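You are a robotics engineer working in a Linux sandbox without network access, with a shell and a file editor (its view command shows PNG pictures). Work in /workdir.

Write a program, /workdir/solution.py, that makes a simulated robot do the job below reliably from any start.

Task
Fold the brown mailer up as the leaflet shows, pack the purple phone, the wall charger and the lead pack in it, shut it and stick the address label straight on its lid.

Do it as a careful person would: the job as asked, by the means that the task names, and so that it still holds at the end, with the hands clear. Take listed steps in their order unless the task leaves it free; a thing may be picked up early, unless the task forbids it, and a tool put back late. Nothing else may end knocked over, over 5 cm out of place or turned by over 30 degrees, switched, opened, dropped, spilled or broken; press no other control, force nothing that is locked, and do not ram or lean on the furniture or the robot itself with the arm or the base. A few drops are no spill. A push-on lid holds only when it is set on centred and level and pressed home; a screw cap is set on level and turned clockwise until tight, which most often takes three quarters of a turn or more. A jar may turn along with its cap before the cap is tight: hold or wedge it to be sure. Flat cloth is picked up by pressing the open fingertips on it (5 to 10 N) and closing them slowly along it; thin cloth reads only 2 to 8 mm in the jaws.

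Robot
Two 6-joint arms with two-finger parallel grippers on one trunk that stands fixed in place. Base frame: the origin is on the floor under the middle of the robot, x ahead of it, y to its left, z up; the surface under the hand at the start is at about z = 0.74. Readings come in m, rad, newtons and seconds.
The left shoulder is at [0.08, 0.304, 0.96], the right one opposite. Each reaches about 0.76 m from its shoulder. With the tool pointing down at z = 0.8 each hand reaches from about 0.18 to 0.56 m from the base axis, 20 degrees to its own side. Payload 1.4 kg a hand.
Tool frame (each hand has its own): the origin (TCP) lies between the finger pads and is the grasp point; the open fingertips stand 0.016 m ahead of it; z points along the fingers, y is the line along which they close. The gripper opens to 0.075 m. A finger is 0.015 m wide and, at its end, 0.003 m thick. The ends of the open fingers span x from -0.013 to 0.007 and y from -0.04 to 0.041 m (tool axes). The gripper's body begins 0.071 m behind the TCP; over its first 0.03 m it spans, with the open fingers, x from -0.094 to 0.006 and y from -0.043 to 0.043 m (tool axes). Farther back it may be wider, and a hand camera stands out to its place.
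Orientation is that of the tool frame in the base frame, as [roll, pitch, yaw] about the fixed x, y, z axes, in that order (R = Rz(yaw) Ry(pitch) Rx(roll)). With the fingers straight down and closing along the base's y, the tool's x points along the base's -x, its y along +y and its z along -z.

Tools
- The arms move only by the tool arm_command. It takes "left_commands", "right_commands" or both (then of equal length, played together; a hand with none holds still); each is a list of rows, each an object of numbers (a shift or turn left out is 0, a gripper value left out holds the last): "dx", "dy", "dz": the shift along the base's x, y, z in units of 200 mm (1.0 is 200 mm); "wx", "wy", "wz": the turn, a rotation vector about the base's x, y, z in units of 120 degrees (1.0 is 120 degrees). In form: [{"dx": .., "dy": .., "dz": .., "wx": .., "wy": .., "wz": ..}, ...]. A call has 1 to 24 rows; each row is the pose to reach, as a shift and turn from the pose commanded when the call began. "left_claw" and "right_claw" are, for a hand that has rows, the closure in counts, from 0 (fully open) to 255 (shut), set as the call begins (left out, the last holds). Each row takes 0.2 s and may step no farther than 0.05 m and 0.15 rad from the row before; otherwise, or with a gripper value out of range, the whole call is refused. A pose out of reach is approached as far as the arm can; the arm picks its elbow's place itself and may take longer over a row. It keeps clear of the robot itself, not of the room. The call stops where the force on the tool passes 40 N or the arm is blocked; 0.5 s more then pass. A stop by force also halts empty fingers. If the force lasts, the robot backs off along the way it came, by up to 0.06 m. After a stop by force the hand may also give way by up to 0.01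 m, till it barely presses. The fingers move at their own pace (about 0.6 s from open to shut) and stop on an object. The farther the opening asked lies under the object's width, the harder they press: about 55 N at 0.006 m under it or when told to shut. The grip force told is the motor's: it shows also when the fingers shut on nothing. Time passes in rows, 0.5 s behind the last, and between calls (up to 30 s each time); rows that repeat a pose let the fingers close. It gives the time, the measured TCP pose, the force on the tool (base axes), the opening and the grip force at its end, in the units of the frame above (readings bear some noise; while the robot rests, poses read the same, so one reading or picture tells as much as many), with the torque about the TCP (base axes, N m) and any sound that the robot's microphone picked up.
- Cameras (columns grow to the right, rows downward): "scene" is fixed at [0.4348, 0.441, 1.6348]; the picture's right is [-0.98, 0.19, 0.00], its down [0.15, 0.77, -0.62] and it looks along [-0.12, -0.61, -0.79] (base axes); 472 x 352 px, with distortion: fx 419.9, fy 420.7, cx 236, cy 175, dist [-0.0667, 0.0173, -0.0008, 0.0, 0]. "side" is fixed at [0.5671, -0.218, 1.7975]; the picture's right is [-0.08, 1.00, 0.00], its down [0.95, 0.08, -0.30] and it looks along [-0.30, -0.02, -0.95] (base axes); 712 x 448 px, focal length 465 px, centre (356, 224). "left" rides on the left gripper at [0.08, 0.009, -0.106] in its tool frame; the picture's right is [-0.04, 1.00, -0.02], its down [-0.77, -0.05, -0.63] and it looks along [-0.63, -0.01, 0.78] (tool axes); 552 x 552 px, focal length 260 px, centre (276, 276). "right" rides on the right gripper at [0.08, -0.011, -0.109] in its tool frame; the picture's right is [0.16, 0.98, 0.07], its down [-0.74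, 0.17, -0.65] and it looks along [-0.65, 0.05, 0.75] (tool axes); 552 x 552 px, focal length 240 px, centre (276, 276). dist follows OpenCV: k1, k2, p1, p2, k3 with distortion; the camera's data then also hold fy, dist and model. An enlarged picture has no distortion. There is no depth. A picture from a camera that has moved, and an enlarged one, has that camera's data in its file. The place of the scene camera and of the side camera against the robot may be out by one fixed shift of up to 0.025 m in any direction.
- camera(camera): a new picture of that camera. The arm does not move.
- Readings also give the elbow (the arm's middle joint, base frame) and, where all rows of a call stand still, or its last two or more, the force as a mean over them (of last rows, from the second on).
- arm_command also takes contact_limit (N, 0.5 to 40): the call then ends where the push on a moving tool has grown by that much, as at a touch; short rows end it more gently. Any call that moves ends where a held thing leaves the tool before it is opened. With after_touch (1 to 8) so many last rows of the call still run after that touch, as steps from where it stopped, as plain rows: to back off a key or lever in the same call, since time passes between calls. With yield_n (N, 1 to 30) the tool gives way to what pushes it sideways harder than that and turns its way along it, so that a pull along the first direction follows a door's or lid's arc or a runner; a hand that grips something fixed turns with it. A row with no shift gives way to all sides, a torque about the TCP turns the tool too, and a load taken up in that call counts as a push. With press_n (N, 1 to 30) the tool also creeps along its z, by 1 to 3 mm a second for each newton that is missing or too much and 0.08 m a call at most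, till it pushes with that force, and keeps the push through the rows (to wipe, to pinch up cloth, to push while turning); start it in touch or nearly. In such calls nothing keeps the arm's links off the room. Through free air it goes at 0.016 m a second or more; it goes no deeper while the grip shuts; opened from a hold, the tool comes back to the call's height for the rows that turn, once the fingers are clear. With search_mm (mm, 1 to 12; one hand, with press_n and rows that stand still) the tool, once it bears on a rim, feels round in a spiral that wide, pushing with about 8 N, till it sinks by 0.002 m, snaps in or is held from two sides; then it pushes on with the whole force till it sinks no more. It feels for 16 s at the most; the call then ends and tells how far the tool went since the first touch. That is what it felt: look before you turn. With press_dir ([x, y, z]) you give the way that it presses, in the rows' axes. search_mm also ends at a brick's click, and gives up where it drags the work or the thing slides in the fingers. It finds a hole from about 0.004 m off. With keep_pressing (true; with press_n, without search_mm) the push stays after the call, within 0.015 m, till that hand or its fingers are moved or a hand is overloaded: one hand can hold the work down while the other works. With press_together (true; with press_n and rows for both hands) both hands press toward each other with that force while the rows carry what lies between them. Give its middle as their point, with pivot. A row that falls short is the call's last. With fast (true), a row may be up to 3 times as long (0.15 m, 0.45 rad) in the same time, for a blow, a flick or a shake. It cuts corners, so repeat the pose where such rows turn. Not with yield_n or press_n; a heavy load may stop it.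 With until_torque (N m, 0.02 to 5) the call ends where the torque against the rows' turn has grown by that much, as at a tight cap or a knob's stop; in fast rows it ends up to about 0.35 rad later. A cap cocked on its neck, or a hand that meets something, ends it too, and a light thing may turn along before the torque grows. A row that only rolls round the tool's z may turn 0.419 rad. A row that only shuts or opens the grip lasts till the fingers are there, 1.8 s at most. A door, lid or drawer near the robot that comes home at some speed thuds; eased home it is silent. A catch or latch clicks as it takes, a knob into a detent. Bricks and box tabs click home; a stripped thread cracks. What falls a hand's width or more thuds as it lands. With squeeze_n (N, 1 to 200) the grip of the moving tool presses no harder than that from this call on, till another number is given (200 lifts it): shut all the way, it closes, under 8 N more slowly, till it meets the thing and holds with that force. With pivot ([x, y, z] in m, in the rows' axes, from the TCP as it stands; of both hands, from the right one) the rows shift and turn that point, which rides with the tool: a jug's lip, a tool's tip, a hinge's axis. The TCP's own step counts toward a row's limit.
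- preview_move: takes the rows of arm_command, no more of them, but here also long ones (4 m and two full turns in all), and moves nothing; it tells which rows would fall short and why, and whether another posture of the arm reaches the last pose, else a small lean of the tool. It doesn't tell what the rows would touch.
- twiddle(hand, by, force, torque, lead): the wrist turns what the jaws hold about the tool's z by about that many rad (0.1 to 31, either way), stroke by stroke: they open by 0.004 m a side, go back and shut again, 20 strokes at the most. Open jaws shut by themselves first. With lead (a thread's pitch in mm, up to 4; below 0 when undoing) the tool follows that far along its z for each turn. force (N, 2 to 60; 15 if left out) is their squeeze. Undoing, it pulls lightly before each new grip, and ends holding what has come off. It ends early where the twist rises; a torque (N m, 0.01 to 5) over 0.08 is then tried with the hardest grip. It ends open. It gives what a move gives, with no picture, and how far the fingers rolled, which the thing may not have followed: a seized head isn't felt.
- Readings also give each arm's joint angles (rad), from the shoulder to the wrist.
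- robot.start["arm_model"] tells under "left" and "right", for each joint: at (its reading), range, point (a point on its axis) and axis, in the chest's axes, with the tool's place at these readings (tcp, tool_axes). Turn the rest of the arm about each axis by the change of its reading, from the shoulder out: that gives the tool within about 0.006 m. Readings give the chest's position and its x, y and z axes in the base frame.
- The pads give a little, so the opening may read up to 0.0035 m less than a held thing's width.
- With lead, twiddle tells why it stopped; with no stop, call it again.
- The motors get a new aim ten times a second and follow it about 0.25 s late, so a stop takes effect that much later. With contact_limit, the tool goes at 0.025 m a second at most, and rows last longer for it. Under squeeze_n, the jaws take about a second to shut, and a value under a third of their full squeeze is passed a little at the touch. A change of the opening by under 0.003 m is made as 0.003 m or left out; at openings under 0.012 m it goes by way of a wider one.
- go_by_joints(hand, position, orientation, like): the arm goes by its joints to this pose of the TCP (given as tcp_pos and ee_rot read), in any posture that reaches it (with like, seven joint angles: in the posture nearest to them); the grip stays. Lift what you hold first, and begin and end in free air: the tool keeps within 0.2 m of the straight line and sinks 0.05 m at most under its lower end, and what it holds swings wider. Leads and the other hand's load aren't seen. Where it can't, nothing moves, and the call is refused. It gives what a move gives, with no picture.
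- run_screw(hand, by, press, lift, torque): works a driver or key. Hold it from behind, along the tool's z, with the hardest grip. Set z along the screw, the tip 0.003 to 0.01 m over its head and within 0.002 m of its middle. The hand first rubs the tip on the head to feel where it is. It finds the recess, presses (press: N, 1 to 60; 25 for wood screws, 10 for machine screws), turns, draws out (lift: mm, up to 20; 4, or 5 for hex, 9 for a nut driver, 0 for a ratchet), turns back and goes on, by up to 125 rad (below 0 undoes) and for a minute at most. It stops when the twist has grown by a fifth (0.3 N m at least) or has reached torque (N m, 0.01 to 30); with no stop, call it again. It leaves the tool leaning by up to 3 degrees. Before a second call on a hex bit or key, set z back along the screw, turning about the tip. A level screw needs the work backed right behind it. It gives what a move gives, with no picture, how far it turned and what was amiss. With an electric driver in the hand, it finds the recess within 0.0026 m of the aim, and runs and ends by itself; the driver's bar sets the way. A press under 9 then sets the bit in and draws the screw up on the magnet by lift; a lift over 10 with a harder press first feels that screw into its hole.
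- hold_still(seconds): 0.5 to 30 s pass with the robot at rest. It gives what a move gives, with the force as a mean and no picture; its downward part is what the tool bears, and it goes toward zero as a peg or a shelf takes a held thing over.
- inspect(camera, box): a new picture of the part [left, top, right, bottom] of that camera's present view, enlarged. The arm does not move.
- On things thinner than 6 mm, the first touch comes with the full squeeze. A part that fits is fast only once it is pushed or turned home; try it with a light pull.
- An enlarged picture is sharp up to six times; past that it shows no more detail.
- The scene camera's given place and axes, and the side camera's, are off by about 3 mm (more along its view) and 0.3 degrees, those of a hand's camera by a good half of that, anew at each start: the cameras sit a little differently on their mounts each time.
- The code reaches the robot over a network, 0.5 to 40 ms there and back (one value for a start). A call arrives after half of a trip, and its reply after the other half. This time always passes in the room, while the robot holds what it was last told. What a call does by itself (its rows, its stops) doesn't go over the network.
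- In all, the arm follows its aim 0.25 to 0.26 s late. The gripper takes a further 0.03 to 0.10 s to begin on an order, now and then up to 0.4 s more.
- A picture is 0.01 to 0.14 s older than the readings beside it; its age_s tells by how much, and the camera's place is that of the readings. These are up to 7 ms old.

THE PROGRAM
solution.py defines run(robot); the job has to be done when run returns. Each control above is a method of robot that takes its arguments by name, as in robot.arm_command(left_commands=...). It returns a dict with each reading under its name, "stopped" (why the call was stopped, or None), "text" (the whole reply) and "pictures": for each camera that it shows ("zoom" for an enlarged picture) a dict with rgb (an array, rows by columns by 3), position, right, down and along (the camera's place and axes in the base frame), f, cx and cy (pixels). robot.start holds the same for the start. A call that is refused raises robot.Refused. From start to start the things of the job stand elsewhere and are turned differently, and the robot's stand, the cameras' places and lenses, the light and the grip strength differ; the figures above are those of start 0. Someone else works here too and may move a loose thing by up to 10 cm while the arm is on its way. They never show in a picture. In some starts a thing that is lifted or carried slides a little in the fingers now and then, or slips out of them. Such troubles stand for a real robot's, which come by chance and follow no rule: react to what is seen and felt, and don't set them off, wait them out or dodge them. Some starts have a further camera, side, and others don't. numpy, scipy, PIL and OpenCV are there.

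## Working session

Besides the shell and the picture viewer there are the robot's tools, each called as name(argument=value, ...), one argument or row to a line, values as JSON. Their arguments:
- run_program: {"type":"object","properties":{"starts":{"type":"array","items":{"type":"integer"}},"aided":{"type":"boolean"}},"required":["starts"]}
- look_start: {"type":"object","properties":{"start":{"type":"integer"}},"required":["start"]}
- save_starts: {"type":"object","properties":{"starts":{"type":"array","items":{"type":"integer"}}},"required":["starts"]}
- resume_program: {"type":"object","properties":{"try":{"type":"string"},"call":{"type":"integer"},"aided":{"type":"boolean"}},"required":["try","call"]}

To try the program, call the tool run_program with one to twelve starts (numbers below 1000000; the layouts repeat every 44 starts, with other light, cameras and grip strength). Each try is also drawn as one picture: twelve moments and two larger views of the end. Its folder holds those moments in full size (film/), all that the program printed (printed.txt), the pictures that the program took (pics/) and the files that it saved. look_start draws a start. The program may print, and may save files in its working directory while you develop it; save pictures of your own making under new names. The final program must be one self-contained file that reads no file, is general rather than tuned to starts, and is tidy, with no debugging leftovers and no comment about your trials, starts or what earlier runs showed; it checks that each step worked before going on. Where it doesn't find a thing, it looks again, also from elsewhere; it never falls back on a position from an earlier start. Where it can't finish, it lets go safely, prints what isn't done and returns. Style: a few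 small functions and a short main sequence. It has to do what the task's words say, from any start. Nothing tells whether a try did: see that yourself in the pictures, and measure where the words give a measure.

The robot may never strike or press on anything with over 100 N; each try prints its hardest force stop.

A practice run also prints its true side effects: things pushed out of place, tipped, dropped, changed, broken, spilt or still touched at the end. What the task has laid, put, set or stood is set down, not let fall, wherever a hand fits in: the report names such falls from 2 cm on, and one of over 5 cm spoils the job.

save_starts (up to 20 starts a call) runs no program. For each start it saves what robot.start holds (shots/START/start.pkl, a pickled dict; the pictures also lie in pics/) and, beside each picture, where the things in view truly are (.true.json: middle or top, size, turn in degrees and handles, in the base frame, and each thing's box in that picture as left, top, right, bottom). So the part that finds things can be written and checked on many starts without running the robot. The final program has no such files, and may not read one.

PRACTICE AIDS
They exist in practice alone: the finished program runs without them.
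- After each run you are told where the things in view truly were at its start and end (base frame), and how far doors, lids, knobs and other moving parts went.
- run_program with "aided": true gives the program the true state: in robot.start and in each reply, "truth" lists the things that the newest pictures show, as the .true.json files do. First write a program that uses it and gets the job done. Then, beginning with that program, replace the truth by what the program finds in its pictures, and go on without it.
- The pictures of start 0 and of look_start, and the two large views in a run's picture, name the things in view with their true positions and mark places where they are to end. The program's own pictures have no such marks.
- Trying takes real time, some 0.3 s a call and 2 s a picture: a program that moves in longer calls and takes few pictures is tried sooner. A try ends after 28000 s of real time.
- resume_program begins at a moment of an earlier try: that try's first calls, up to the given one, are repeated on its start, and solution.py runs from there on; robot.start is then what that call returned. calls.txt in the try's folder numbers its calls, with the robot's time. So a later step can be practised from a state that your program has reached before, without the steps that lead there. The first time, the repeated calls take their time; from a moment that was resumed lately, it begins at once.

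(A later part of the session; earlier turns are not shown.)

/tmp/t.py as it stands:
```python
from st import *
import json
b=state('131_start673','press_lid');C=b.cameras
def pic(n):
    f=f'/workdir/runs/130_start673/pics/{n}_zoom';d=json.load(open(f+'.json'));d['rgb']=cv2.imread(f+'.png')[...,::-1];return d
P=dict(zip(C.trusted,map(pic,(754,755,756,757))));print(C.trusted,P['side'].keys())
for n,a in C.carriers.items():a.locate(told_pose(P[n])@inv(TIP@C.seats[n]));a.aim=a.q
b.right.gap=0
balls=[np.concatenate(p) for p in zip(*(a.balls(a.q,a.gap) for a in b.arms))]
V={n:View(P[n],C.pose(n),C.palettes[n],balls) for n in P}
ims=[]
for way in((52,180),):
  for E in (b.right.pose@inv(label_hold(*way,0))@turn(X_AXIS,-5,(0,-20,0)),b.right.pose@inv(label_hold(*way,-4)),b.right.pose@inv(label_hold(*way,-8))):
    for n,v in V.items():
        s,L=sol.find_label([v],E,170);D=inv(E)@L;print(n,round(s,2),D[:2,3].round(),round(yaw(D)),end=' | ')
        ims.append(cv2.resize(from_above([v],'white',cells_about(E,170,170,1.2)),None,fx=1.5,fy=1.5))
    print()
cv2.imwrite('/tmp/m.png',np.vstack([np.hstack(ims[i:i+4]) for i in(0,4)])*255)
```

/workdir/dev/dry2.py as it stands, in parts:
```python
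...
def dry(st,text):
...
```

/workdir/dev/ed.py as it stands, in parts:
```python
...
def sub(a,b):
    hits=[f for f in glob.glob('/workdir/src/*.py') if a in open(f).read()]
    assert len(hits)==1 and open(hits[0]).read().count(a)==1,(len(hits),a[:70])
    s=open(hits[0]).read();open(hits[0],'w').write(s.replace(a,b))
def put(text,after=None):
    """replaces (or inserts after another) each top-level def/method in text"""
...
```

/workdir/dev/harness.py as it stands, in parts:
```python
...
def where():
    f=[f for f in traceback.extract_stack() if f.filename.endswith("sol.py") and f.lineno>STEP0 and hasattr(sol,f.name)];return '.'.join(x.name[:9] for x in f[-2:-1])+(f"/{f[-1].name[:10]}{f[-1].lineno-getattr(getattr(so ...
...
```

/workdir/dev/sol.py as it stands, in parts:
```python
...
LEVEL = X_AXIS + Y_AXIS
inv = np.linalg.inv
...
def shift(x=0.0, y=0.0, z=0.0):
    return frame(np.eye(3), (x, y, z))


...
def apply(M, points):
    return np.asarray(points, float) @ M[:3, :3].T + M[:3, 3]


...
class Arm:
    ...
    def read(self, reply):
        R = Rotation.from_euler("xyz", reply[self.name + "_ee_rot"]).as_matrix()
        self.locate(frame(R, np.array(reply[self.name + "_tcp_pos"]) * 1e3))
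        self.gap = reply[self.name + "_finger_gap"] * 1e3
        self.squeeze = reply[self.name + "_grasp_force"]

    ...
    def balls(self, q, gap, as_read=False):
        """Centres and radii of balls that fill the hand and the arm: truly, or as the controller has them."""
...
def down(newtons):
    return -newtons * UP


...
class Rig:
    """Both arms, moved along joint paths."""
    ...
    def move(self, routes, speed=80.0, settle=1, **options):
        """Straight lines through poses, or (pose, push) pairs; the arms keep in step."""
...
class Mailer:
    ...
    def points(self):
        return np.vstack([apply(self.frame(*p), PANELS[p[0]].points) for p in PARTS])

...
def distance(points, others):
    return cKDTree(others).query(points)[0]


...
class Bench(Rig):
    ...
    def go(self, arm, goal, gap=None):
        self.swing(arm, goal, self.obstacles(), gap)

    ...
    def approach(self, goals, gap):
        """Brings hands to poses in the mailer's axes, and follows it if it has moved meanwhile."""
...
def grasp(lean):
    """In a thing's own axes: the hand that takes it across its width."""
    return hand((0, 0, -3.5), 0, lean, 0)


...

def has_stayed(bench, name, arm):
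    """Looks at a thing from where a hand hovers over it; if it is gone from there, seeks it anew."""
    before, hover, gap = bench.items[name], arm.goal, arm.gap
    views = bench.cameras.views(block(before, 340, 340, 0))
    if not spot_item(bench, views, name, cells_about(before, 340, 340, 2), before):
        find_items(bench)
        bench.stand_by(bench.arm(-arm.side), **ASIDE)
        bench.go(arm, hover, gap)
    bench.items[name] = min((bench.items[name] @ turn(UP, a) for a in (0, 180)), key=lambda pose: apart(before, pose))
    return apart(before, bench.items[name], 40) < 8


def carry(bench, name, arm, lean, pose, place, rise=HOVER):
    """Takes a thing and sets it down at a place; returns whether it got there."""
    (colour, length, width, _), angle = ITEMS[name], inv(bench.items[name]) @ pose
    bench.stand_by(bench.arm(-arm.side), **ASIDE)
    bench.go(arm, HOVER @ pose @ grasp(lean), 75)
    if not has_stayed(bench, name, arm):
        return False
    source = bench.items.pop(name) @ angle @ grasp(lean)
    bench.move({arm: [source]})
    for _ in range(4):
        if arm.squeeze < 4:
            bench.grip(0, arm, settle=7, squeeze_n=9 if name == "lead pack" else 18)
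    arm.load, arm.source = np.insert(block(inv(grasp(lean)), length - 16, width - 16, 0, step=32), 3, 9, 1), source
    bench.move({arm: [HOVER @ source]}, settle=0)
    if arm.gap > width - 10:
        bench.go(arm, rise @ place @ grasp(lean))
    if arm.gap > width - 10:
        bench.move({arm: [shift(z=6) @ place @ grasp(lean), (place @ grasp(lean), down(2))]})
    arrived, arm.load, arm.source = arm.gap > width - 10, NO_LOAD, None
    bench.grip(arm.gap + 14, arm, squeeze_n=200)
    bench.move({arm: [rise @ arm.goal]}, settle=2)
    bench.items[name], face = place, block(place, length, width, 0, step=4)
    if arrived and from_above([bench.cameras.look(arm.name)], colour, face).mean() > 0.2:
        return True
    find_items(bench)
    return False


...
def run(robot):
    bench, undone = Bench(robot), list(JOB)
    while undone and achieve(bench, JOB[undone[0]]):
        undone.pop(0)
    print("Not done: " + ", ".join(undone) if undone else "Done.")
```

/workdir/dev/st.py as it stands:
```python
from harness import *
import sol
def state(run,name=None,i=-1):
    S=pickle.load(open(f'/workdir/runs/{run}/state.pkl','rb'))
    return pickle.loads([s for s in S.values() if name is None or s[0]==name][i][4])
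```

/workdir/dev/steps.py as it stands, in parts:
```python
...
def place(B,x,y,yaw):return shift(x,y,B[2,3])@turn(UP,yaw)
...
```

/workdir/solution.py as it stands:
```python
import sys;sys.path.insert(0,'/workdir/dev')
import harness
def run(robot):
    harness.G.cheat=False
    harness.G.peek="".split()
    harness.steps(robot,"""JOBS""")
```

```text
truly, at the start (base frame, m): brown mailer middle [0.417, 0.046, 0.741], turned -68.0 degrees; purple phone middle [0.286, 0.293, 0.747], turned 144.0 degrees; brown mailer inside top [0.421, 0.047, 0.742], turned -68.0 degrees; wall charger middle [0.644, 0.286, 0.748], turned 113.0 degrees; lead pack middle [0.476, 0.309, 0.748], turned 103.0 degrees; address label middle [0.557, -0.225, 0.815], turned -75.0 degrees; brown mailer left inner wall middle [0.347, 0.22, 0.741], turned to 0.0 degrees (shut 90.0, open 0.0); brown mailer left wall top middle [0.36, 0.19, 0.741], turned to 0.0 degrees (shut 90.0, open 0.0); brown mailer left outer wall middle [0.372, 0.159, 0.741], turned to -0.0 degrees (shut 90.0, open 0.0); brown mailer left front ear middle [0.296, 0.119, 0.741], turned to -0.0 degrees (shut 90.0, open 0.0); brown mailer left back ear middle [0.454, 0.183, 0.741], turned to 0.0 degrees (shut 90.0, open 0.0); blue lead middle [0.46, -0.417, 0.742]; brown mailer front wall middle [0.337, 0.013, 0.741], turned to 0.0 degrees (shut 90.0, open 0.0); brown mailer left lid wing middle [0.54, 0.209, 0.741], turned to 0.0 degrees (shut 90.0, open 0.0); brown mailer back wall middle [0.498, 0.078, 0.741], turned to -0.0 degrees (shut 90.0, open 0.0); black lead middle [0.483, -0.529, 0.742]
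truly, at the end (base frame, m): brown mailer middle [0.401, 0.001, 0.741], turned -90.0 degrees; purple phone middle [0.385, 0.007, 0.749], turned 177.0 degrees; brown mailer inside top [0.405, 0.001, 0.742], turned -90.0 degrees; wall charger middle [0.386, 0.014, 0.765], turned 88.0 degrees; lead pack middle [0.385, 0.005, 0.781], turned 88.0 degrees; address label middle [0.399, -0.027, 0.802], turned -89.0 degrees; blue lead middle [0.46, -0.417, 0.742]; black lead middle [0.483, -0.529, 0.742]; blue phone plug middle [0.56, -0.367, 0.744], turned -78.0 degrees; blue usb plug middle [0.572, -0.422, 0.744], turned -78.0 degrees; brown mailer right wall top middle [0.401, -0.088, 0.803], turned to 87.4 degrees (shut 90.0, open 0.0); brown mailer left wall top middle [0.401, 0.089, 0.803], turned to 88.0 degrees (shut 90.0, open 0.0); black banana plug middle [0.586, -0.478, 0.745], turned -78.0 degrees; brown mailer right front ear middle [0.369, -0.088, 0.77], turned to 89.5 degrees (shut 90.0, open 0.0); brown mailer left front ear middle [0.37, 0.089, 0.77], turned to 89.5 degrees (shut 90.0, open 0.0); brown mailer right outer wall middle [0.401, -0.09, 0.772], turned to 89.6 degrees (shut 90.0, open 0.0)
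truly, parts that move: brown mailer left inner wall turns from 90 (shut) to 0 (open) degrees: 0 at the start, 0 to 94.2 on the way, 91.5 at the end; brown mailer left wall top turns from 90 (shut) to 0 (open) degrees: 0 at the start, 0 to 103.3 on the way, 88 at the end; brown mailer left outer wall turns from 90 (shut) to 0 (open) degrees: -0 at the start, -0.9 to 90.4 on the way, 89.6 at the end; brown mailer left front ear turns from 90 (shut) to 0 (open) degrees: -0 at the start, -12.9 to 152.3 on the way, 89.5 at the end; brown mailer left back ear turns from 90 (shut) to 0 (open) degrees: 0 at the start, -26.3 to 144.3 on the way, 89.5 at the end; brown mailer front wall turns from 90 (shut) to 0 (open) degrees: 0 at the start, 0 to 147.1 on the way, 89.2 at the end; brown mailer left lid wing turns from 90 (shut) to 0 (open) degrees: 0 at the start, 0 to 163.5 on the way, 91.4 at the end; brown mailer back wall turns from 90 (shut) to 0 (open) degrees: -0 at the start, -2.1 to 148.1 on the way, 91.2 at the end

start 2110: the program ran to its end; ended at 1285 s after 785 calls; force stops 1, the hardest at 40 N; side effects: none; picture: runs/134_start2110/film.png
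truly, at the start (base frame, m): brown mailer middle [0.379, 0.008, 0.74], turned -62.0 degrees; purple phone middle [0.366, 0.273, 0.747], turned 111.0 degrees; brown mailer inside top [0.383, 0.01, 0.741], turned -62.0 degrees; wall charger middle [0.463, 0.242, 0.747], turned -93.0 degrees; lead pack middle [0.609, 0.137, 0.749], turned -30.0 degrees; address label middle [0.364, -0.298, 0.814], turned -116.0 degrees; brown mailer front wall middle [0.303, -0.033, 0.74], turned to 0.0 degrees (shut 90.0, open 0.0); brown mailer left wall top middle [0.306, 0.145, 0.74], turned to 0.0 degrees (shut 90.0, open 0.0); brown mailer left back ear middle [0.401, 0.148, 0.74], turned to 0.0 degrees (shut 90.0, open 0.0); brown mailer left inner wall middle [0.29, 0.174, 0.74], turned to 0.0 degrees (shut 90.0, open 0.0); brown mailer right front ear middle [0.357, -0.132, 0.74], turned to -0.0 degrees (shut 90.0, open 0.0); brown mailer left outer wall middle [0.322, 0.116, 0.74], turned to -0.0 degrees (shut 90.0, open 0.0); brown mailer right outer wall middle [0.437, -0.1, 0.74], turned to -0.0 degrees (shut 90.0, open 0.0); brown mailer left lid wing middle [0.483, 0.183, 0.74], turned to 0.0 degrees (shut 90.0, open 0.0); brown mailer right wall top middle [0.452, -0.129, 0.74], turned to 0.0 degrees (shut 90.0, open 0.0); brown mailer left front ear middle [0.25, 0.068, 0.74], turned to -0.0 degrees (shut 90.0, open 0.0)
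truly, at the end (base frame, m): brown mailer middle [0.406, -0.004, 0.74], turned -85.0 degrees; purple phone middle [0.384, -0.008, 0.749], turned 4.0 degrees; brown mailer inside top [0.41, -0.003, 0.741], turned -85.0 degrees; wall charger middle [0.404, -0.007, 0.764], turned -84.0 degrees; lead pack middle [0.379, -0.015, 0.776], turned -84.0 degrees; address label middle [0.408, -0.033, 0.802], turned -85.0 degrees; label feeder middle [0.401, -0.316, 0.777], turned -116.0 degrees; blue phone plug middle [0.305, -0.516, 0.744], turned -105.0 degrees; blue lead middle [0.193, -0.516, 0.742]; blue usb plug middle [0.291, -0.57, 0.744], turned -105.0 degrees; black banana plug middle [0.278, -0.627, 0.745], turned -105.0 degrees; black lead middle [0.163, -0.626, 0.742]; black banana plug middle [0.264, -0.681, 0.745], turned -105.0 degrees; brown mailer left wall top middle [0.398, 0.085, 0.802], turned to 90.9 degrees (shut 90.0, open 0.0); brown mailer right wall top middle [0.415, -0.092, 0.802], turned to 88.6 degrees (shut 90.0, open 0.0); brown mailer right front ear middle [0.383, -0.095, 0.77], turned to 89.5 degrees (shut 90.0, open 0.0)
truly, parts that move: brown mailer front wall turns from 90 (shut) to 0 (open) degrees: 0 at the start, 0 to 149.3 on the way, 89.2 at the end; brown mailer left wall top turns from 90 (shut) to 0 (open) degrees: 0 at the start, -0.1 to 103.9 on the way, 90.9 at the end; brown mailer left back ear turns from 90 (shut) to 0 (open) degrees: 0 at the start, -26.9 to 149 on the way, 89.5 at the end; brown mailer left inner wall turns from 90 (shut) to 0 (open) degrees: 0 at the start, 0 to 104.6 on the way, 89.1 at the end; brown mailer right front ear turns from 90 (shut) to 0 (open) degrees: -0 at the start, -18.7 to 153.8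 on the way, 89.5 at the end; brown mailer left outer wall turns from 90 (shut) to 0 (open) degrees: -0 at the start, -0.7 to 90.4 on the way, 89.6 at the end; brown mailer right outer wall turns from 90 (shut) to 0 (open) degrees: -0 at the start, -0 to 90.4 on the way, 89.6 at the end; brown mailer left lid wing turns from 90 (shut) to 0 (open) degrees: 0 at the start, -33.8 to 167 on the way, 93.4 at the end
```

```bash
cd /workdir && cp dev/sol.py solution.py; ./sum | cut -c1-150 | sed -E 's/^(## [0-9_a-z]+):.*/\1/' | grep -v '^END'; grep END runs/134_start2097/log.txt; grep -E '^==|TROUBLE' runs/134_start2097/log.txt | cut -c1-110 | tail -22 | head -14
```

```text
## 134_start2090
  ! heard: thud
## 134_start2091
  ! heard: thud
## 134_start2092
T raise_back_wall 238 the fingers missed the card
## 134_start2093
T raise_front_wall 95 stopped in row 6 (left hand): the force on the tool passed its limit at 42 N
  ! heard: thud
## 134_start2096
## 134_start2097
T press_lid 682 the lid is not shut
T press_lid 723 the lid is not shut
GAVE UP shutting it
## 134_start2099
## 134_start2104
T calibrate_on_blank 45 the arms could not be calibrated
## 134_start2105
## 134_start2109
## 134_start2110
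T tuck_in 637 the tuck flap did not go in
END t1262 phone -23 6 9 89 | pack 4 -11 40 0 | charg 13 -10 24 0 | label 389 98 75 -21 | 89 90 81 97 90 90 90 90 92 96 90 90 87 88 93 91
TROUBLE in press_lid 723 Trouble: the lid is not shut
== #733 reopen_lid t1106 [394 -0 -90] 
== #733 fold_wings t1106 [394 -0 -90] 
== #733 fold_tuck t1106 [394 -0 -90] 
== #733 tuck_in t1106 [394 -0 -90] 
TROUBLE in press_lid 763 Trouble: the lid is not shut
== #773 reopen_lid t1145 [394 -0 -90] 
== #773 fold_wings t1145 [394 -0 -90] 
== #773 fold_tuck t1145 [394 -0 -90] 
== #773 tuck_in t1145 [394 -0 -90] 
TROUBLE in press_lid 803 Trouble: the lid is not shut
== #813 reopen_lid t1184 [394 -0 -90] 
== #813 fold_wings t1184 [394 -0 -90] 
== #813 fold_tuck t1184 [394 -0 -90] 
```

```bash
cd /workdir && ./show reopen_lid tuck_in press_lid; grep -E "phone|^== .* (pack|fold_wings|fold_tuck|tuck_in) " runs/134_start2097/log.txt | grep -v ITEM | cut -c1-90 | awk '{c=substr($1=="=="?$2:$1,2)+0} c>430 && c<700' | head -30; grep -B2 -A1 thud runs/134_start209[013]/log.txt | cut -c15-150
```

```text
def reopen_lid(bench):
    """Bends back a lid that did not go in: only while it resists do its flaps give to the fingers."""
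    box = bench.box
    if not box.is_tucked() and box.angle("tuck") > 30 and box.lid() > (28 if box.wings() >= 78 else 5):
        bench.stand_by(bench.left)
        push_lid_back(bench, -5)
        hold(bench, -1, "lid")
        push_lid_back(bench, -40)
        bench.release(bench.left)

def tuck_in(bench):
    """Steers the tuck flap in behind the front wall while the left hand backs the mailer."""
    if bench.box.is_tucked():
        return
    place_at(bench, "lid")
    left, right = bench.arms
    start = bench.box.lid() + 4
    corner = tuck_fork(start, 64)
    bench.go(left, bench.box.pose @ backstop(85, -130, 75), 1)
    bench.approach({right: corner @ back(35)}, 42)
    bench.work({right: [corner, (tuck_fork(max(start, 25), 70), down(1.5)), (tuck_fork(42, 80), down(1.5))]}, speed=40)
    bench.measure(lid=42, tuck=75)
    bench.work({left: [backstop(80), backstop(63)]})
    for lid, tuck, force, weight in ((48, 100, 1, 0), (54, 116, 1.5, 0), (69, 114, 1.5, 1.5)):
        bench.work({left: [(backstop(61), -force * Y_AXIS)],
                    right: [(tuck_fork(lid, tuck), force * Y_AXIS + down(weight))]}, speed=30, settle=2)
    lowered = tuck_fork(81, 102, 9)
    bench.work({left: [backstop(63)],
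                right: [(tuck_fork(75, 107, 20), down(2)), (lowered, down(2.5))]}, speed=30, settle=8)
    bench.work({left: [backstop(80), backstop(85, -90, 75)]}, settle=0)
    bench.work({right: [shift(0, -9, z) @ lowered for z in (10, 75)]}, gap=64)
    bench.measure(lid=(80, 45), tuck=(95, 62))
    require(bench.box.is_tucked(), "the tuck flap did not go in")

def press_lid(bench):
    box, arm = bench.box, bench.right
    for force in (3, 5, 7):
        bench.approach({arm: dab(1, 0, -35, 135)}, 1)
        bench.work({arm: [dab(1, 0, -40, 85), (dab(1, 0, -40, 63), down(force))]}, speed=40, settle=3)
        bench.work({arm: [dab(1, 0, -40, 135)]})
        bench.measure(lid=(90, 55), tuck=(90, 55))
        require(box.is_tucked(), "the lid sprang open")
        if box.lid() >= 86:
            return
    require(box.lid() >= 84, "the lid is not shut")

== #536 pack t849 [378 -25 -90] 
#550 moved purple phone 397 27 750
#551 moved purple phone 403 26 748
== #611 fold_wings t950 [389 1 -90] 
== #635 fold_tuck t985 [392 -0 -91] 
== #655 tuck_in t1022 [394 -1 -90] 
== #693 fold_wings t1067 [394 -0 -90] 
== #693 fold_tuck t1067 [394 -0 -90] 
== #693 tuck_in t1067 [394 -0 -90] 
2090/log.txt-#447 pack/carry11 |l g33/16 f0 0 0 p-319 -40 4
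2090/log.txt-#448 pack/carry13 |l g33/16 f0 0 0 p-319 -40 38
2090/log.txt:  ! heard: thud
2090/log.txt-  ! stopped in row 12 (left hand): the held thing left the tool; the commanded pose is now the measured one

2091/log.txt-#497 pack/carry11 |r g33/15 f0 0 -1 p262 99 5
2091/log.txt-#498 pack/carry13 |r g33/16 f0 0 -1 p262 101 36
2091/log.txt:  ! heard: thud
2091/log.txt-  ! stopped in row 13 (right hand): the held thing left the tool; the commanded pose is now the measured one

2093/log.txt-#530 pack/carry11 |l g34/15 f0 0 0 p-279 119 5
2093/log.txt-#531 pack/carry13 |l g34/15 f0 0 1 p-279 121 38
2093/log.txt:  ! heard: thud
2093/log.txt-  ! stopped in row 13 (left hand): the held thing left the tool; the commanded pose is now the measured one
```

```bash
cd /workdir && for f in runs/1[1-3]*/log.txt; do grep -B3 "held thing left" $f | grep -E "carry1[0-9]" | tail -1 | awk -v f=${f:5:14} '{print f,$2,$3,$4}'; done | tr '\n' ';'; echo; grep -E "pack/|pack[0-9]|ITEM|moved" runs/134_start2097/log.txt | awk '{c=substr($1,2)+0} c>470 && c<556' | cut -c1-100
```

```text
118_start226/l pack/carry13 |r g50/6;120_start234/l pack/carry13 |r g48/0;124_start482/l pack/carry13 |l g33/15;127_start521/l relocate/carry13 |l g34/0;129_start648/l relocate/carry13 |l g50/10;131_start660/l pack/carry11 |r g48/15;131_start673/l relocate/carry13 |l g47/11;134_start2090/ pack/carry13 |l g33/16;134_start2091/ pack/carry13 |r g33/16;134_start2093/ pack/carry13 |l g34/15;134_start2097/ pack/carry13 |l g30/0;
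#471 pack/carry13 |l g48/16 f0 0 1 p-221 74 38
#473 pack/carry15 go [357 -50 -82] |l g48/15 f0 0 0 p-48 36 92
#474 pack/carry17 [365 -25 -89] L=-18 |l g48/17 f0 0 -5 p-26 18 15
#475 pack/carry19 [378 -25 -90] L=-13 |l g62/0 f0 0 -5 p-28 6 15
#476 pack/carry20 |l g62/0 f0 0 0 p-28 8 94
#480 achieve/pack10 LOOK59 [378 -25 -90] : e-0 -0 -0  q0.79 ~
#486 ITEM60 charg 0.68 e-9 -1 1
#487 pack/carry8 |l g74/0 f0 0 1 p-300 -3 7
#488 pack/carry11 |l g43/0 f0 0 0 p-302 0 6
#489 pack/carry11 |l g33/15 f0 0 0 p-303 0 6
#490 pack/carry13 |l g30/0 f0 0 1 p-302 2 39
#494 pack/carry19 |l g14/0 f0 0 0 p1 7 95
#495 pack/carry20 |l g14/0 f0 0 2 p0 8 167
#502 ITEM62 lead  0.79 e1 0 1
#502 ITEM63 charg 0.49 e-9 1 3
#505 achieve/pack10 LOOK64 [378 -25 -90] : e-0 0 -0  q0.74 ~
#510 ITEM65 charg 0.63 e-10 -0 -0
#511 pack/carry8 |l g75/0 f0 0 -2 p-305 2 7
#512 pack/carry11 |l g45/0 f0 0 1 p-308 3 7
#513 pack/carry11 |l g33/14 f0 0 0 p-307 1 5
#514 pack/carry13 |l g33/14 f0 0 0 p-306 5 40
#517 pack/carry17 |l g33/15 f0 0 -3 p-3 2 22
#518 pack/carry19 |l g47/0 f0 0 -1 p-2 3 16
#519 pack/carry20 |l g47/0 f0 0 -2 p-1 6 96
#523 achieve/pack10 LOOK66 [378 -25 -90] : e-0 0 -0  q0.76 ~
#528 ITEM67 lead  0.78 e-1 1 1
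#529 pack/carry8 |r g75/0 f0 0 -1 p269 -105 7
#530 pack/carry11 |r g47/12 f0 0 -1 p271 -104 5
#531 pack/carry13 |r g47/11 f0 0 0 p271 -101 40
#534 pack/carry17 |r g47/11 f0 1 -3 p1 2 42
#535 pack/carry19 |r g61/0 f0 1 -4 p0 2 43
#536 pack/carry20 |r g61/0 f0 0 -1 p-1 5 94
#545 moved lead pack 375 -28 779
#550 moved purple phone 397 27 750
#550 moved wall charger 381 -8 766
#550 moved lead pack 381 1 782
#551 moved purple phone 403 26 748
```

```bash
cd /workdir && ./last 2097 455 473 134 | cut -c1-150; ./last 2110 500 600 134 | grep -E "carry1[5-9]" | cut -c1-110
```

```text
#455 carry11 |l g48/15 f0 -2 3 p-228 275 5
#456 carry13 |l g48/15 f0 -3 6 p-232 272 33
#458 carry17 |l g48/14 f0 2 -5 p-217 66 6
#459 carry19 |l g62/0 f0 2 -4 p-219 66 7
#460 carry20 |l g62/0 f0 1 -1 p-216 73 40
#464 pack10 LOOK57 [381 3 -89] : e-1 -1 0 q0.77 ~
#468 ITEM58 phone 0.56 e0 1 1
#469 carry8 |l g74/0 f0 0 1 p-222 73 4
#470 carry11 |l g48/16 f0 0 1 p-221 73 4
#471 carry13 |l g48/16 f0 0 1 p-221 74 38
#473 carry15 go [357 -50 -82] |l g48/15 f0 0 0 p-48 36 92
#500 carry19 |l g48/0 f0 0 0 p-2 5 17
#516 carry17 |r g47/11 f0 0 -2 p2 4 32
#517 carry19 |r g61/0 f0 0 0 p2 5 29
```

```bash
cd /workdir && ./py - <<'E'
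from ed import *
put('''def bring_over(bench, arm, place, hover):
    """Takes a load to its pose over a place; returns the place, which if on the mailer has moved along with that."""
    if distance(place[:3, 3] * LEVEL, bench.box.points() * LEVEL) > 12:
        bench.go(arm, hover)
        return place
    local = inv(bench.box.pose)
    bench.approach({arm: local @ hover}, None)
    return bench.box.pose @ local @ place
''','has_stayed')
sub('''        bench.go(arm, rise @ place @ grasp(lean))
''','''        place = bring_over(bench, arm, place, rise @ place @ grasp(lean))
''')
sub('''        bench.move({arm: [shift(z=6) @ place @ grasp(lean), (place @ grasp(lean), down(2))]})
''','''        end = place @ grasp(lean)
        bench.move({arm: [rise @ end, shift(z=6) @ end, (end, down(2))]})
''')
E
./build; ./show track points; awk 'length>120' dev/sol.py; grep -E '^== ' runs/134_start2097/log.txt | cut -c1-40 | sed -n 7,9p; timeout 500 ./py dev/dry2.py "quick;raise_front_wall;raise_back_wall;fold_left_side;fold_right_side;pack" 0 18 29 30; ./do "JOBS 2"
```

```text
    def track(self, views, table, guesses):
        """Follows the mailer from guesses at its hinges, or seeks it nearby; returns the share of edges that fit."""
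        random, believed, best = np.random.default_rng(0), self.pose, (0, 0, self.pose, self.angles)
        locked = [side in self.latched and panel in SIDE_WALL or len(self.latched) == 2 and panel in ("front", "back")
                  for panel, side in PARTS]
        for spread in np.linspace(0, 1, 25):
            x, y, angle = random.normal(0, (50, 50, 12)) * np.sqrt(spread)
            for guess in guesses:
                self.pose, self.angles = shift(x, y) @ believed @ turn(UP, angle), np.where(locked, 90, guess)
                self.fit(views, (30, 20, 12, 7), (20, 20, 0.7, 0.5, 0.5, 8), np.where(locked, 0.3, 10), outline=True)
                for hinge, fast in zip(PARTS, locked):
                    if hinge[0] not in ("base", "top") and not fast:
                        self.scan(views, *hinge)
                count, share = self.fit(views, (6, 4, 2.5, 2), (5, 5, 0.7, 0.5, 0.5, 3), np.where(locked, 0.3, 5))
                if count * share > best[0] and share > 0.3:
                    best = count * share, share, self.pose, self.angles
            if best[1] > 0.5:
                break
        _, share, pose, self.angles = best
        self.pose = shift(*pose[:2, 3], table) @ turn(UP, yaw(pose))
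        return share

    def points(self):
        return np.vstack([apply(self.frame(*p), PANELS[p[0]].points) for p in PARTS])

== #373 fold_left_side t575 [358 3 -95] 
== #436 fold_right_side t679 [382 4 -89]
== #536 pack t849 [378 -25 -90] 
18 LsRLRLLL HANDS fold_ear7 8 
0 RLRsRRRR HANDS fold_ear7 8 
29 LLsrRLRR HANDS fold_ear7 8 
30 LsLLLLL FIXr fold_ear7 -3; ITEMl raise_back13 2; ITEMl raise_back10 2; HANDS fold_ear7 5 
```

resume_program(
  try="134_start2097",
  call=436,
  aided=true,
)

```text
start 2097: the program ran to its end; ended at 1091 s after 278 calls; force stops 0; side effects: none; picture: runs/135_start2097/film.png
truly, at the start (base frame, m): brown mailer middle [0.406, -0.023, 0.736], turned -71.0 degrees; purple phone middle [0.64, 0.074, 0.744], turned 92.0 degrees; brown mailer inside top [0.41, -0.022, 0.737], turned -71.0 degrees; wall charger middle [0.532, 0.124, 0.744], turned -97.0 degrees; lead pack middle [0.465, 0.206, 0.742], turned 163.0 degrees; address label middle [0.493, -0.39, 0.81], turned -111.0 degrees; brown mailer front wall middle [0.324, -0.052, 0.736], turned to 0.0 degrees (shut 90.0, open 0.0); brown mailer right front ear middle [0.363, -0.158, 0.736], turned to -0.0 degrees (shut 90.0, open 0.0); brown mailer right outer wall middle [0.446, -0.138, 0.736], turned to -0.0 degrees (shut 90.0, open 0.0); brown mailer right wall top middle [0.457, -0.17, 0.736], turned to -0.0 degrees (shut 90.0, open 0.0); brown mailer left front ear middle [0.288, 0.055, 0.735], turned to -0.0 degrees (shut 90.0, open 0.0); brown mailer right inner wall middle [0.468, -0.201, 0.736], turned to -0.0 degrees (shut 90.0, open 0.0); brown mailer left outer wall middle [0.366, 0.092, 0.735], turned to 0.0 degrees (shut 90.0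, open 0.0); brown mailer back wall middle [0.488, 0.005, 0.735], turned to -0.0 degrees (shut 90.0, open 0.0); brown mailer right back ear middle [0.524, -0.102, 0.735], turned to 0.0 degrees (shut 90.0, open 0.0); brown mailer left wall top middle [0.355, 0.123, 0.735], turned to -0.0 degrees (shut 90.0, open 0.0)
truly, at the end (base frame, m): brown mailer middle [0.397, -0.001, 0.735], turned -90.0 degrees; purple phone middle [0.38, 0.001, 0.744], turned 0.0 degrees; brown mailer inside top [0.401, -0.001, 0.736], turned -90.0 degrees; wall charger middle [0.381, 0.009, 0.759], turned 90.0 degrees; lead pack middle [0.38, -0.002, 0.775], turned -89.0 degrees; address label middle [0.393, -0.027, 0.797], turned -89.0 degrees; blue lead middle [0.257, -0.552, 0.737]; blue phone plug middle [0.368, -0.549, 0.739], turned -103.0 degrees; label feeder middle [0.531, -0.405, 0.772], turned -111.0 degrees; blue usb plug middle [0.356, -0.603, 0.739], turned -103.0 degrees; black banana plug middle [0.345, -0.66, 0.74], turned -103.0 degrees; black lead middle [0.23, -0.663, 0.737]; brown mailer right wall top middle [0.398, -0.09, 0.798], turned to 87.3 degrees (shut 90.0, open 0.0); brown mailer left wall top middle [0.397, 0.088, 0.798], turned to 88.8 degrees (shut 90.0, open 0.0); brown mailer right front ear middle [0.366, -0.09, 0.765], turned to 89.5 degrees (shut 90.0, open 0.0); brown mailer left front ear middle [0.365, 0.087, 0.765], turned to 89.5 degrees (shut 90.0, open 0.0)
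truly, parts that move: brown mailer front wall turns from 90 (shut) to 0 (open) degrees: 0 at the start, 0 to 149.2 on the way, 89.2 at the end; brown mailer right front ear turns from 90 (shut) to 0 (open) degrees: -0 at the start, -18.3 to 154.5 on the way, 89.5 at the end; brown mailer right outer wall turns from 90 (shut) to 0 (open) degrees: -0 at the start, -0 to 90.4 on the way, 89.6 at the end; brown mailer right wall top turns from 90 (shut) to 0 (open) degrees: -0 at the start, -0.1 to 104.1 on the way, 87.3 at the end; brown mailer left front ear turns from 90 (shut) to 0 (open) degrees: -0 at the start, -18.3 to 153.1 on the way, 89.5 at the end; brown mailer right inner wall turns from 90 (shut) to 0 (open) degrees: -0 at the start, -0.1 to 106 on the way, 92.6 at the end; brown mailer left outer wall turns from 90 (shut) to 0 (open) degrees: 0 at the start, -1.1 to 90.4 on the way, 89.6 at the end; brown mailer back wall turns from 90 (shut) to 0 (open) degrees: -0 at the start, -1.2 to 147.3 on the way, 91.2 at the end
```

```bash
cd /workdir && cp dev/sol.py solution.py; grep -E "bring_over|pack/carry18|TROUBLE|!|pack10|END" runs/135_start2097/log.txt | cut -c1-120 | head -20
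```

```text
#442 achieve/pack10 LOOK0 [380 4 -89] : e-0 -1 0  q0.75 ~
#464 achieve/pack10 LOOK3 [380 4 -89] : e-0 -1 -0  q0.80 ~
#473 carry/bring_over6 go [359 -36 -82] |l g48/14 f0 0 -1 p-34 33 94
#476 carry/bring_over6 LOOK5 [359 -36 -82] : e-1 -1 -0  q0.76 ~rw-16
#480 carry/bring_over6 LOOK6 [359 -36 -82] : e-1 -1 -0 T-15 q0.73 ~rw-19
#481 pack/carry18 |l g48/15 f0 0 -4 p0 2 5
#501 achieve/pack10 LOOK9 [378 3 -90] : e-1 -0 0  q0.77 ~
#514 carry/bring_over6 LOOK11 [378 3 -90] : e-0 -1 0  q0.80 ~
#515 pack/carry18 |l g34/15 f0 0 -4 p0 3 22
#521 achieve/pack10 LOOK12 [378 3 -90] : e-0 -1 0  q0.80 ~
#534 carry/bring_over6 LOOK14 [378 3 -90] : e-1 1 0  q0.78 ~
#535 pack/carry18 |r g47/10 f0 1 -4 p-1 2 39
END t1090 phone -2 -17 9 90 | pack 1 -17 40 1 | charg -10 -16 24 180 | label 26 -4 62 1 | 89 91 91 89 90 90 90 90 92 92 
```

```bash
cd /workdir && cat > dev/swingcheck.py <<'E'
from dry2 import *
import dry2
from st import state
def check(run,step='fold_right_side',then='pack'):
    def use(b):b.__dict__.update({k:v for k,v in state(run,step).__dict__.items() if k!='robot'});b.cameras.rig=b
    sol.use=use
    def play(self,paths,*a,**k):
        if any(x.name=='swing' for x in traceback.extract_stack()) and self.box:
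            for arm,p in paths.items():
                T=cKDTree(self.box.points());D=np.array([T.query(c)[0]-r for c,r in(arm.balls(q,arm.gap) for q,_ in p)]);i,j=np.unravel_index(D.argmin(),D.shape)
                if D.min()<12 and len(p)>3:print(where(),arm.name,len(p),'min',D.min().round(),'row',i,'ball',j,'at',apply(inv(self.box.pose),arm.balls(p[i][0],arm.gap)[0][j]).round(),'roll',p[0][0][5].round(1),p[-1][0][5].round(1),D.min(1).round().astype(int) if V else'')
        dry2.play(self,paths,*a,**k)
    Rig.play=play;dry(int(run.split('start')[1])%44,'use;'+then)
V=len(sys.argv)==2
for r in sys.argv[1:]:check(r)
E
./py dev/swingcheck.py 134_start2097 2>&1 | grep -v '^#' | cut -c1-260 | tail
```

```text
29     File "/workdir/dev/sol.py", line 415, in swing
    self.restate(arm, arm.sent)
    
  File "/workdir/dev/sol.py", line 319, in restate
    with suppress(self.robot.Refused):
                  
AttributeError: 'Rb' object has no attribute 'Refused'
```

```bash
cd /workdir && sed -i 's/^V=len/Rig.restate=lambda *a:0\nV=len/' dev/swingcheck.py && ./py dev/swingcheck.py 134_start2097 2>&1 | grep -v '^#' | cut -c1-260 | tail
```

```text
29 LLR BOXl carry20 -9; BOXl carry21 -7; BOXl carry18 -4 
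```

```bash
cd /workdir && sed 's/D.min()<12 and len(p)>3/len(arm.load)/' dev/swingcheck.py > /tmp/t.py; ./py /tmp/t.py 134_start2097 2>&1 | grep -v '^#' | tr -s ' \n' ' ' | cut -c1-900; echo; ./last 2097 469 473 135 | cut -c1-120; sed -n '50,75p' dev/harness.py | grep -n "free" | cut -c1-220; sed -n '469,475p' runs/134_start2097/calls.txt
```

```text
carry/bring_over6 left 29 min 15.0 row 28 ball 0 at [ 2. 48. 104.] roll -0.1 -0.8 [95 95 93 93 94 98 93 85 79 70 58 48 46 46 43 38 34 37 40 35 35 34 31 27 23 20 17 16 15] carry/bring_over6 left 33 min 16.0 row 32 ball 0 at [ 2. 48. 104.] roll 1.8 -0.7 [ 65 65 66 70 78 73 60 47 38 40 50 58 59 69 80 92 97 101 107 94 79 64 52 43 36 32 28 25 22 20 18 16 16] carry/bring_over6 right 34 min 28.0 row 33 ball 10 at [ -2. 34. 104.] roll 1.1 -0.8 [165 166 169 164 160 156 144 132 121 111 105 102 102 104 110 116 123 126 126 115 103 90 78 68 60 54 49 44 40 36 34 31 29 28] 29 LLR BOXl carry20 -9; BOXl carry21 -7; BOXl carry18 -4 

#469 carry8 |l g75/0 f0 0 0 p-221 72 4
#470 carry11 |l g48/15 f0 0 1 p-219 72 3
#471 carry13 |l g48/15 f0 0 0 p-221 75 38
#473 bring_over6 go [359 -36 -82] |l g48/14 f0 0 -1 p-34 33 94
13:        peek(self);old=G.__dict__.get('line');s=tstate();free=any(x.name=='swing' for x in traceback.extract_stack());G.line=s.split(']')[0]+'] '
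14:        if G.verbose and self.box and not(free and s==old):
15:            print(f"#{G.calls} {where()}{' go' if free else ''} {s[len(old):] if old and s.startswith(old) else s}"+''.join(f"|{a.name[0]} g{a.gap:.0f}/{a.squeeze:.0f} f{fmt(self.box.pose[:3,:3].T@a.force)} p{fmt(appl
469 726.6 s arm_command
470 728.7 s arm_command
471 729.8 s arm_command
472 737.9 s arm_command
473 740.0 s arm_command
474 742.1 s arm_command
475 744.6 s arm_command
```

```bash
cd /workdir && ./build && cp dev/sol.py solution.py && cp -r src old/src_136 && ./py -c "import ast;ast.parse(open('/workdir/solution.py').read())" && grep -nE "open\(|pickle|harness|truth" solution.py; wc -l solution.py
```

```text
2309 solution.py
```

run_program(
  starts=[705,726,727,728,729,732,733,735,740,741,745,746],
)

```text
start 705: the program ran to its end; ended at 978 s after 704 calls; force stops 1, the hardest at 40 N; side effects: none; picture: runs/136_start705/film.png
truly, at the start (base frame, m): brown mailer middle [0.315, 0.036, 0.746], turned -91.0 degrees; purple phone middle [0.376, 0.336, 0.753], turned 58.0 degrees; brown mailer inside top [0.319, 0.036, 0.747], turned -91.0 degrees; wall charger middle [0.566, 0.234, 0.753], turned -128.0 degrees; lead pack middle [0.496, 0.357, 0.753], turned 136.0 degrees; address label middle [0.469, -0.295, 0.82], turned -100.0 degrees; brown mailer left inner wall middle [0.317, 0.224, 0.746], turned to 0.0 degrees (shut 90.0, open 0.0); brown mailer left wall top middle [0.317, 0.191, 0.746], turned to 0.0 degrees (shut 90.0, open 0.0); brown mailer front wall middle [0.229, 0.037, 0.746], turned to 0.0 degrees (shut 90.0, open 0.0); brown mailer right front ear middle [0.228, -0.076, 0.746], turned to -0.0 degrees (shut 90.0, open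 0.0); brown mailer right outer wall middle [0.314, -0.086, 0.746], turned to -0.0 degrees (shut 90.0, open 0.0); brown mailer left outer wall middle [0.317, 0.158, 0.746], turned to -0.0 degrees (shut 90.0, open 0.0); brown mailer right wall top middle [0.313, -0.12, 0.746], turned to 0.0 degrees (shut 90.0, open 0.0); brown mailer left front ear middle [0.231, 0.15, 0.746], turned to -0.0 degrees (shut 90.0, open 0.0); brown mailer left back ear middle [0.402, 0.148, 0.746], turned to 0.0 degrees (shut 90.0, open 0.0); brown mailer right inner wall middle [0.313, -0.152, 0.746], turned to 0.0 degrees (shut 90.0, open 0.0)
truly, at the end (base frame, m): brown mailer middle [0.395, -0.007, 0.746], turned -92.0 degrees; purple phone middle [0.374, -0.004, 0.755], turned -5.0 degrees; brown mailer inside top [0.399, -0.007, 0.747], turned -92.0 degrees; wall charger middle [0.376, 0.006, 0.77], turned 86.0 degrees; lead pack middle [0.375, -0.006, 0.786], turned 85.0 degrees; address label middle [0.395, -0.035, 0.807], turned -92.0 degrees; blue lead middle [0.355, -0.479, 0.747]; blue phone plug middle [0.46, -0.441, 0.749], turned -85.0 degrees; blue usb plug middle [0.466, -0.497, 0.75], turned -85.0 degrees; black lead middle [0.364, -0.592, 0.747]; label feeder middle [0.509, -0.302, 0.783], turned -100.0 degrees; black banana plug middle [0.473, -0.554, 0.751], turned -85.0 degrees; black banana plug middle [0.478, -0.61, 0.751], turned -85.0 degrees; brown mailer left wall top middle [0.397, 0.082, 0.808], turned to 88.8 degrees (shut 90.0, open 0.0); brown mailer right wall top middle [0.392, -0.096, 0.808], turned to 87.0 degrees (shut 90.0, open 0.0); brown mailer left front ear middle [0.365, 0.083, 0.776], turned to 89.5 degrees (shut 90.0, open 0.0)
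truly, parts that move: brown mailer left inner wall turns from 90 (shut) to 0 (open) degrees: 0 at the start, -0.1 to 107 on the way, 90.5 at the end; brown mailer left wall top turns from 90 (shut) to 0 (open) degrees: 0 at the start, 0 to 103.1 on the way, 88.8 at the end; brown mailer front wall turns from 90 (shut) to 0 (open) degrees: 0 at the start, 0 to 147.8 on the way, 89.2 at the end; brown mailer right front ear turns from 90 (shut) to 0 (open) degrees: -0 at the start, -14.3 to 153.5 on the way, 89.5 at the end; brown mailer right outer wall turns from 90 (shut) to 0 (open) degrees: -0 at the start, -0 to 90.4 on the way, 89.6 at the end; brown mailer left outer wall turns from 90 (shut) to 0 (open) degrees: -0 at the start, -0.1 to 90.4 on the way, 89.6 at the end; brown mailer right wall top turns from 90 (shut) to 0 (open) degrees: 0 at the start, 0 to 103.6 on the way, 87 at the end; brown mailer left front ear turns from 90 (shut) to 0 (open) degrees: -0 at the start, -14.3 to 153.4 on the way, 89.5 at the end
Done.

start 726: the program ran to its end; ended at 1077 s after 758 calls; force stops 0; side effects: none; picture: runs/136_start726/film.png
truly, at the start (base frame, m): brown mailer middle [0.385, 0.024, 0.747], turned -105.0 degrees; purple phone middle [0.669, 0.196, 0.753], turned -150.0 degrees; brown mailer inside top [0.389, 0.023, 0.748], turned -105.0 degrees; wall charger middle [0.442, 0.306, 0.754], turned -124.0 degrees; lead pack middle [0.569, 0.192, 0.754], turned 22.0 degrees; address label middle [0.599, -0.267, 0.821], turned -59.0 degrees; brown mailer left front ear middle [0.333, 0.156, 0.747], turned to -0.0 degrees (shut 90.0, open 0.0); brown mailer right front ear middle [0.273, -0.063, 0.747], turned to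 -0.0 degrees (shut 90.0, open 0.0); brown mailer left inner wall middle [0.435, 0.205, 0.747], turned to 0.0 degrees (shut 90.0, open 0.0); brown mailer left wall top middle [0.427, 0.174, 0.747], turned to 0.0 degrees (shut 90.0, open 0.0); brown mailer left outer wall middle [0.418, 0.141, 0.747], turned to -0.0 degrees (shut 90.0, open 0.0); brown mailer right outer wall middle [0.353, -0.094, 0.747], turned to -0.0 degrees (shut 90.0, open 0.0); brown mailer right wall top middle [0.344, -0.126, 0.747], turned to 0.0 degrees (shut 90.0, open 0.0); brown mailer right inner wall middle [0.336, -0.158, 0.747], turned to 0.0 degrees (shut 90.0, open 0.0); brown mailer front wall middle [0.302, 0.047, 0.747], turned to 0.0 degrees (shut 90.0, open 0.0); brown mailer right back ear middle [0.438, -0.108, 0.747], turned to 0.0 degrees (shut 90.0, open 0.0)
truly, at the end (base frame, m): brown mailer middle [0.389, 0.007, 0.747], turned -90.0 degrees; purple phone middle [0.376, 0.008, 0.755], turned -178.0 degrees; brown mailer inside top [0.393, 0.007, 0.748], turned -90.0 degrees; wall charger middle [0.378, 0.015, 0.771], turned 90.0 degrees; lead pack middle [0.377, 0.007, 0.787], turned -88.0 degrees; address label middle [0.389, -0.023, 0.808], turned -90.0 degrees; blue lead middle [0.372, -0.493, 0.748]; blue phone plug middle [0.481, -0.469, 0.75], turned -92.0 degrees; blue usb plug middle [0.479, -0.525, 0.75], turned -92.0 degrees; black lead middle [0.367, -0.607, 0.748]; black banana plug middle [0.479, -0.583, 0.751], turned -92.0 degrees; brown mailer left wall top middle [0.388, 0.096, 0.809], turned to 87.0 degrees (shut 90.0, open 0.0); brown mailer right wall top middle [0.389, -0.082, 0.809], turned to 88.9 degrees (shut 90.0, open 0.0); brown mailer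 left front ear middle [0.357, 0.096, 0.777], turned to 89.5 degrees (shut 90.0, open 0.0); brown mailer right front ear middle [0.358, -0.082, 0.777], turned to 89.5 degrees (shut 90.0, open 0.0); brown mailer left outer wall middle [0.388, 0.098, 0.778], turned to 89.6 degrees (shut 90.0, open 0.0)
truly, parts that move: brown mailer left front ear turns from 90 (shut) to 0 (open) degrees: -0 at the start, -20.1 to 150.4 on the way, 89.5 at the end; brown mailer right front ear turns from 90 (shut) to 0 (open) degrees: -0 at the start, -20.1 to 152.8 on the way, 89.5 at the end; brown mailer left inner wall turns from 90 (shut) to 0 (open) degrees: 0 at the start, 0 to 105 on the way, 92.6 at the end; brown mailer left wall top turns from 90 (shut) to 0 (open) degrees: 0 at the start, 0 to 103.7 on the way, 87 at the end; brown mailer left outer wall turns from 90 (shut) to 0 (open) degrees: -0 at the start, -1.5 to 90.4 on the way, 89.6 at the end; brown mailer right outer wall turns from 90 (shut) to 0 (open) degrees: -0 at the start, -0 to 90.4 on the way, 89.6 at the end; brown mailer right wall top turns from 90 (shut) to 0 (open) degrees: 0 at the start, 0 to 103.1 on the way, 88.9 at the end; brown mailer right inner wall turns from 90 (shut) to 0 (open) degrees: 0 at the start, 0 to 108.2 on the way, 90.4 at the end
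Done.

start 727: the program ran to its end; ended at 1110 s after 771 calls; force stops 1, the hardest at 40 N; side effects: none; picture: runs/136_start727/film.png
truly, at the start (base frame, m): brown mailer middle [0.327, -0.131, 0.746], turned -88.0 degrees; purple phone middle [0.372, 0.162, 0.752], turned -18.0 degrees; brown mailer inside top [0.331, -0.131, 0.747], turned -88.0 degrees; wall charger middle [0.68, 0.096, 0.753], turned -150.0 degrees; lead pack middle [0.486, 0.151, 0.753], turned 0.0 degrees; address label middle [0.463, -0.464, 0.82], turned -122.0 degrees; brown mailer right outer wall middle [0.331, -0.253, 0.746], turned to -0.0 degrees (shut 90.0, open 0.0); brown mailer left inner wall middle [0.321, 0.057, 0.746], turned to 0.0 degrees (shut 90.0, open 0.0); brown mailer right back ear middle [0.416, -0.242, 0.746], turned to 0.0 degrees (shut 90.0, open 0.0); brown mailer right wall top middle [0.332, -0.287, 0.746], turned to 0.0 degrees (shut 90.0, open 0.0); brown mailer left wall top middle [0.322, 0.024, 0.746], turned to 0.0 degrees (shut 90.0, open 0.0); brown mailer back wall middle [0.414, -0.129, 0.746], turned to -0.0 degrees (shut 90.0, open 0.0); brown mailer right front ear middle [0.245, -0.247, 0.746], turned to -0.0 degrees (shut 90.0, open 0.0); brown mailer right inner wall middle [0.333, -0.319, 0.746], turned to 0.0 degrees (shut 90.0, open 0.0); brown mailer left outer wall middle [0.323, -0.009, 0.746], turned to -0.0 degrees (shut 90.0, open 0.0); brown mailer front wall middle [0.241, -0.134, 0.746], turned to 0.0 degrees (shut 90.0, open 0.0)
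truly, at the end (base frame, m): brown mailer middle [0.412, 0.008, 0.746], turned -85.0 degrees; purple phone middle [0.395, 0.001, 0.754], turned 6.0 degrees; brown mailer inside top [0.416, 0.008, 0.747], turned -85.0 degrees; wall charger middle [0.397, -0.006, 0.77], turned -84.0 degrees; lead pack middle [0.401, 0.001, 0.786], turned -84.0 degrees; address label middle [0.415, -0.021, 0.807], turned -83.0 degrees; label feeder middle [0.497, -0.485, 0.782], turned -122.0 degrees; blue phone plug middle [0.362, -0.629, 0.749], turned -103.0 degrees; blue lead middle [0.25, -0.631, 0.747]; brown mailer left wall top middle [0.404, 0.096, 0.808], turned to 87.6 degrees (shut 90.0, open 0.0); brown mailer right wall top middle [0.421, -0.081, 0.808], turned to 87.5 degrees (shut 90.0, open 0.0); blue usb plug middle [0.349, -0.684, 0.749], turned -103.0 degrees; brown mailer left front ear middle [0.373, 0.093, 0.776], turned to 89.5 degrees (shut 90.0, open 0.0); brown mailer left outer wall middle [0.404, 0.098, 0.777], turned to 89.6 degrees (shut 90.0, open 0.0); brown mailer right front ear middle [0.389, -0.083, 0.776], turned to 89.5 degrees (shut 90.0, open 0.0); brown mailer left inner wall middle [0.404, 0.093, 0.778], turned to 91.9 degrees (shut 90.0, open 0.0)
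truly, parts that move: brown mailer right outer wall turns from 90 (shut) to 0 (open) degrees: -0 at the start, -0 to 90.4 on the way, 89.6 at the end; brown mailer left inner wall turns from 90 (shut) to 0 (open) degrees: 0 at the start, 0 to 101.9 on the way, 91.9 at the end; brown mailer right back ear turns from 90 (shut) to 0 (open) degrees: 0 at the start, -5.3 to 149.3 on the way, 89.5 at the end; brown mailer right wall top turns from 90 (shut) to 0 (open) degrees: 0 at the start, -0.1 to 103.9 on the way, 87.5 at the end; brown mailer left wall top turns from 90 (shut) to 0 (open) degrees: 0 at the start, 0 to 103.1 on the way, 87.6 at the end; brown mailer back wall turns from 90 (shut) to 0 (open) degrees: -0 at the start, -3.3 to 148 on the way, 91.2 at the end; brown mailer right front ear turns from 90 (shut) to 0 (open) degrees: -0 at the start, -17.2 to 153.4 on the way, 89.5 at the end; brown mailer right inner wall turns from 90 (shut) to 0 (open) degrees: 0 at the start, 0 to 106.9 on the way, 92.4 at the end
Done.

start 728: the program ran to its end; ended at 1041 s after 731 calls; force stops 0; side effects: none; picture: runs/136_start728/film.png
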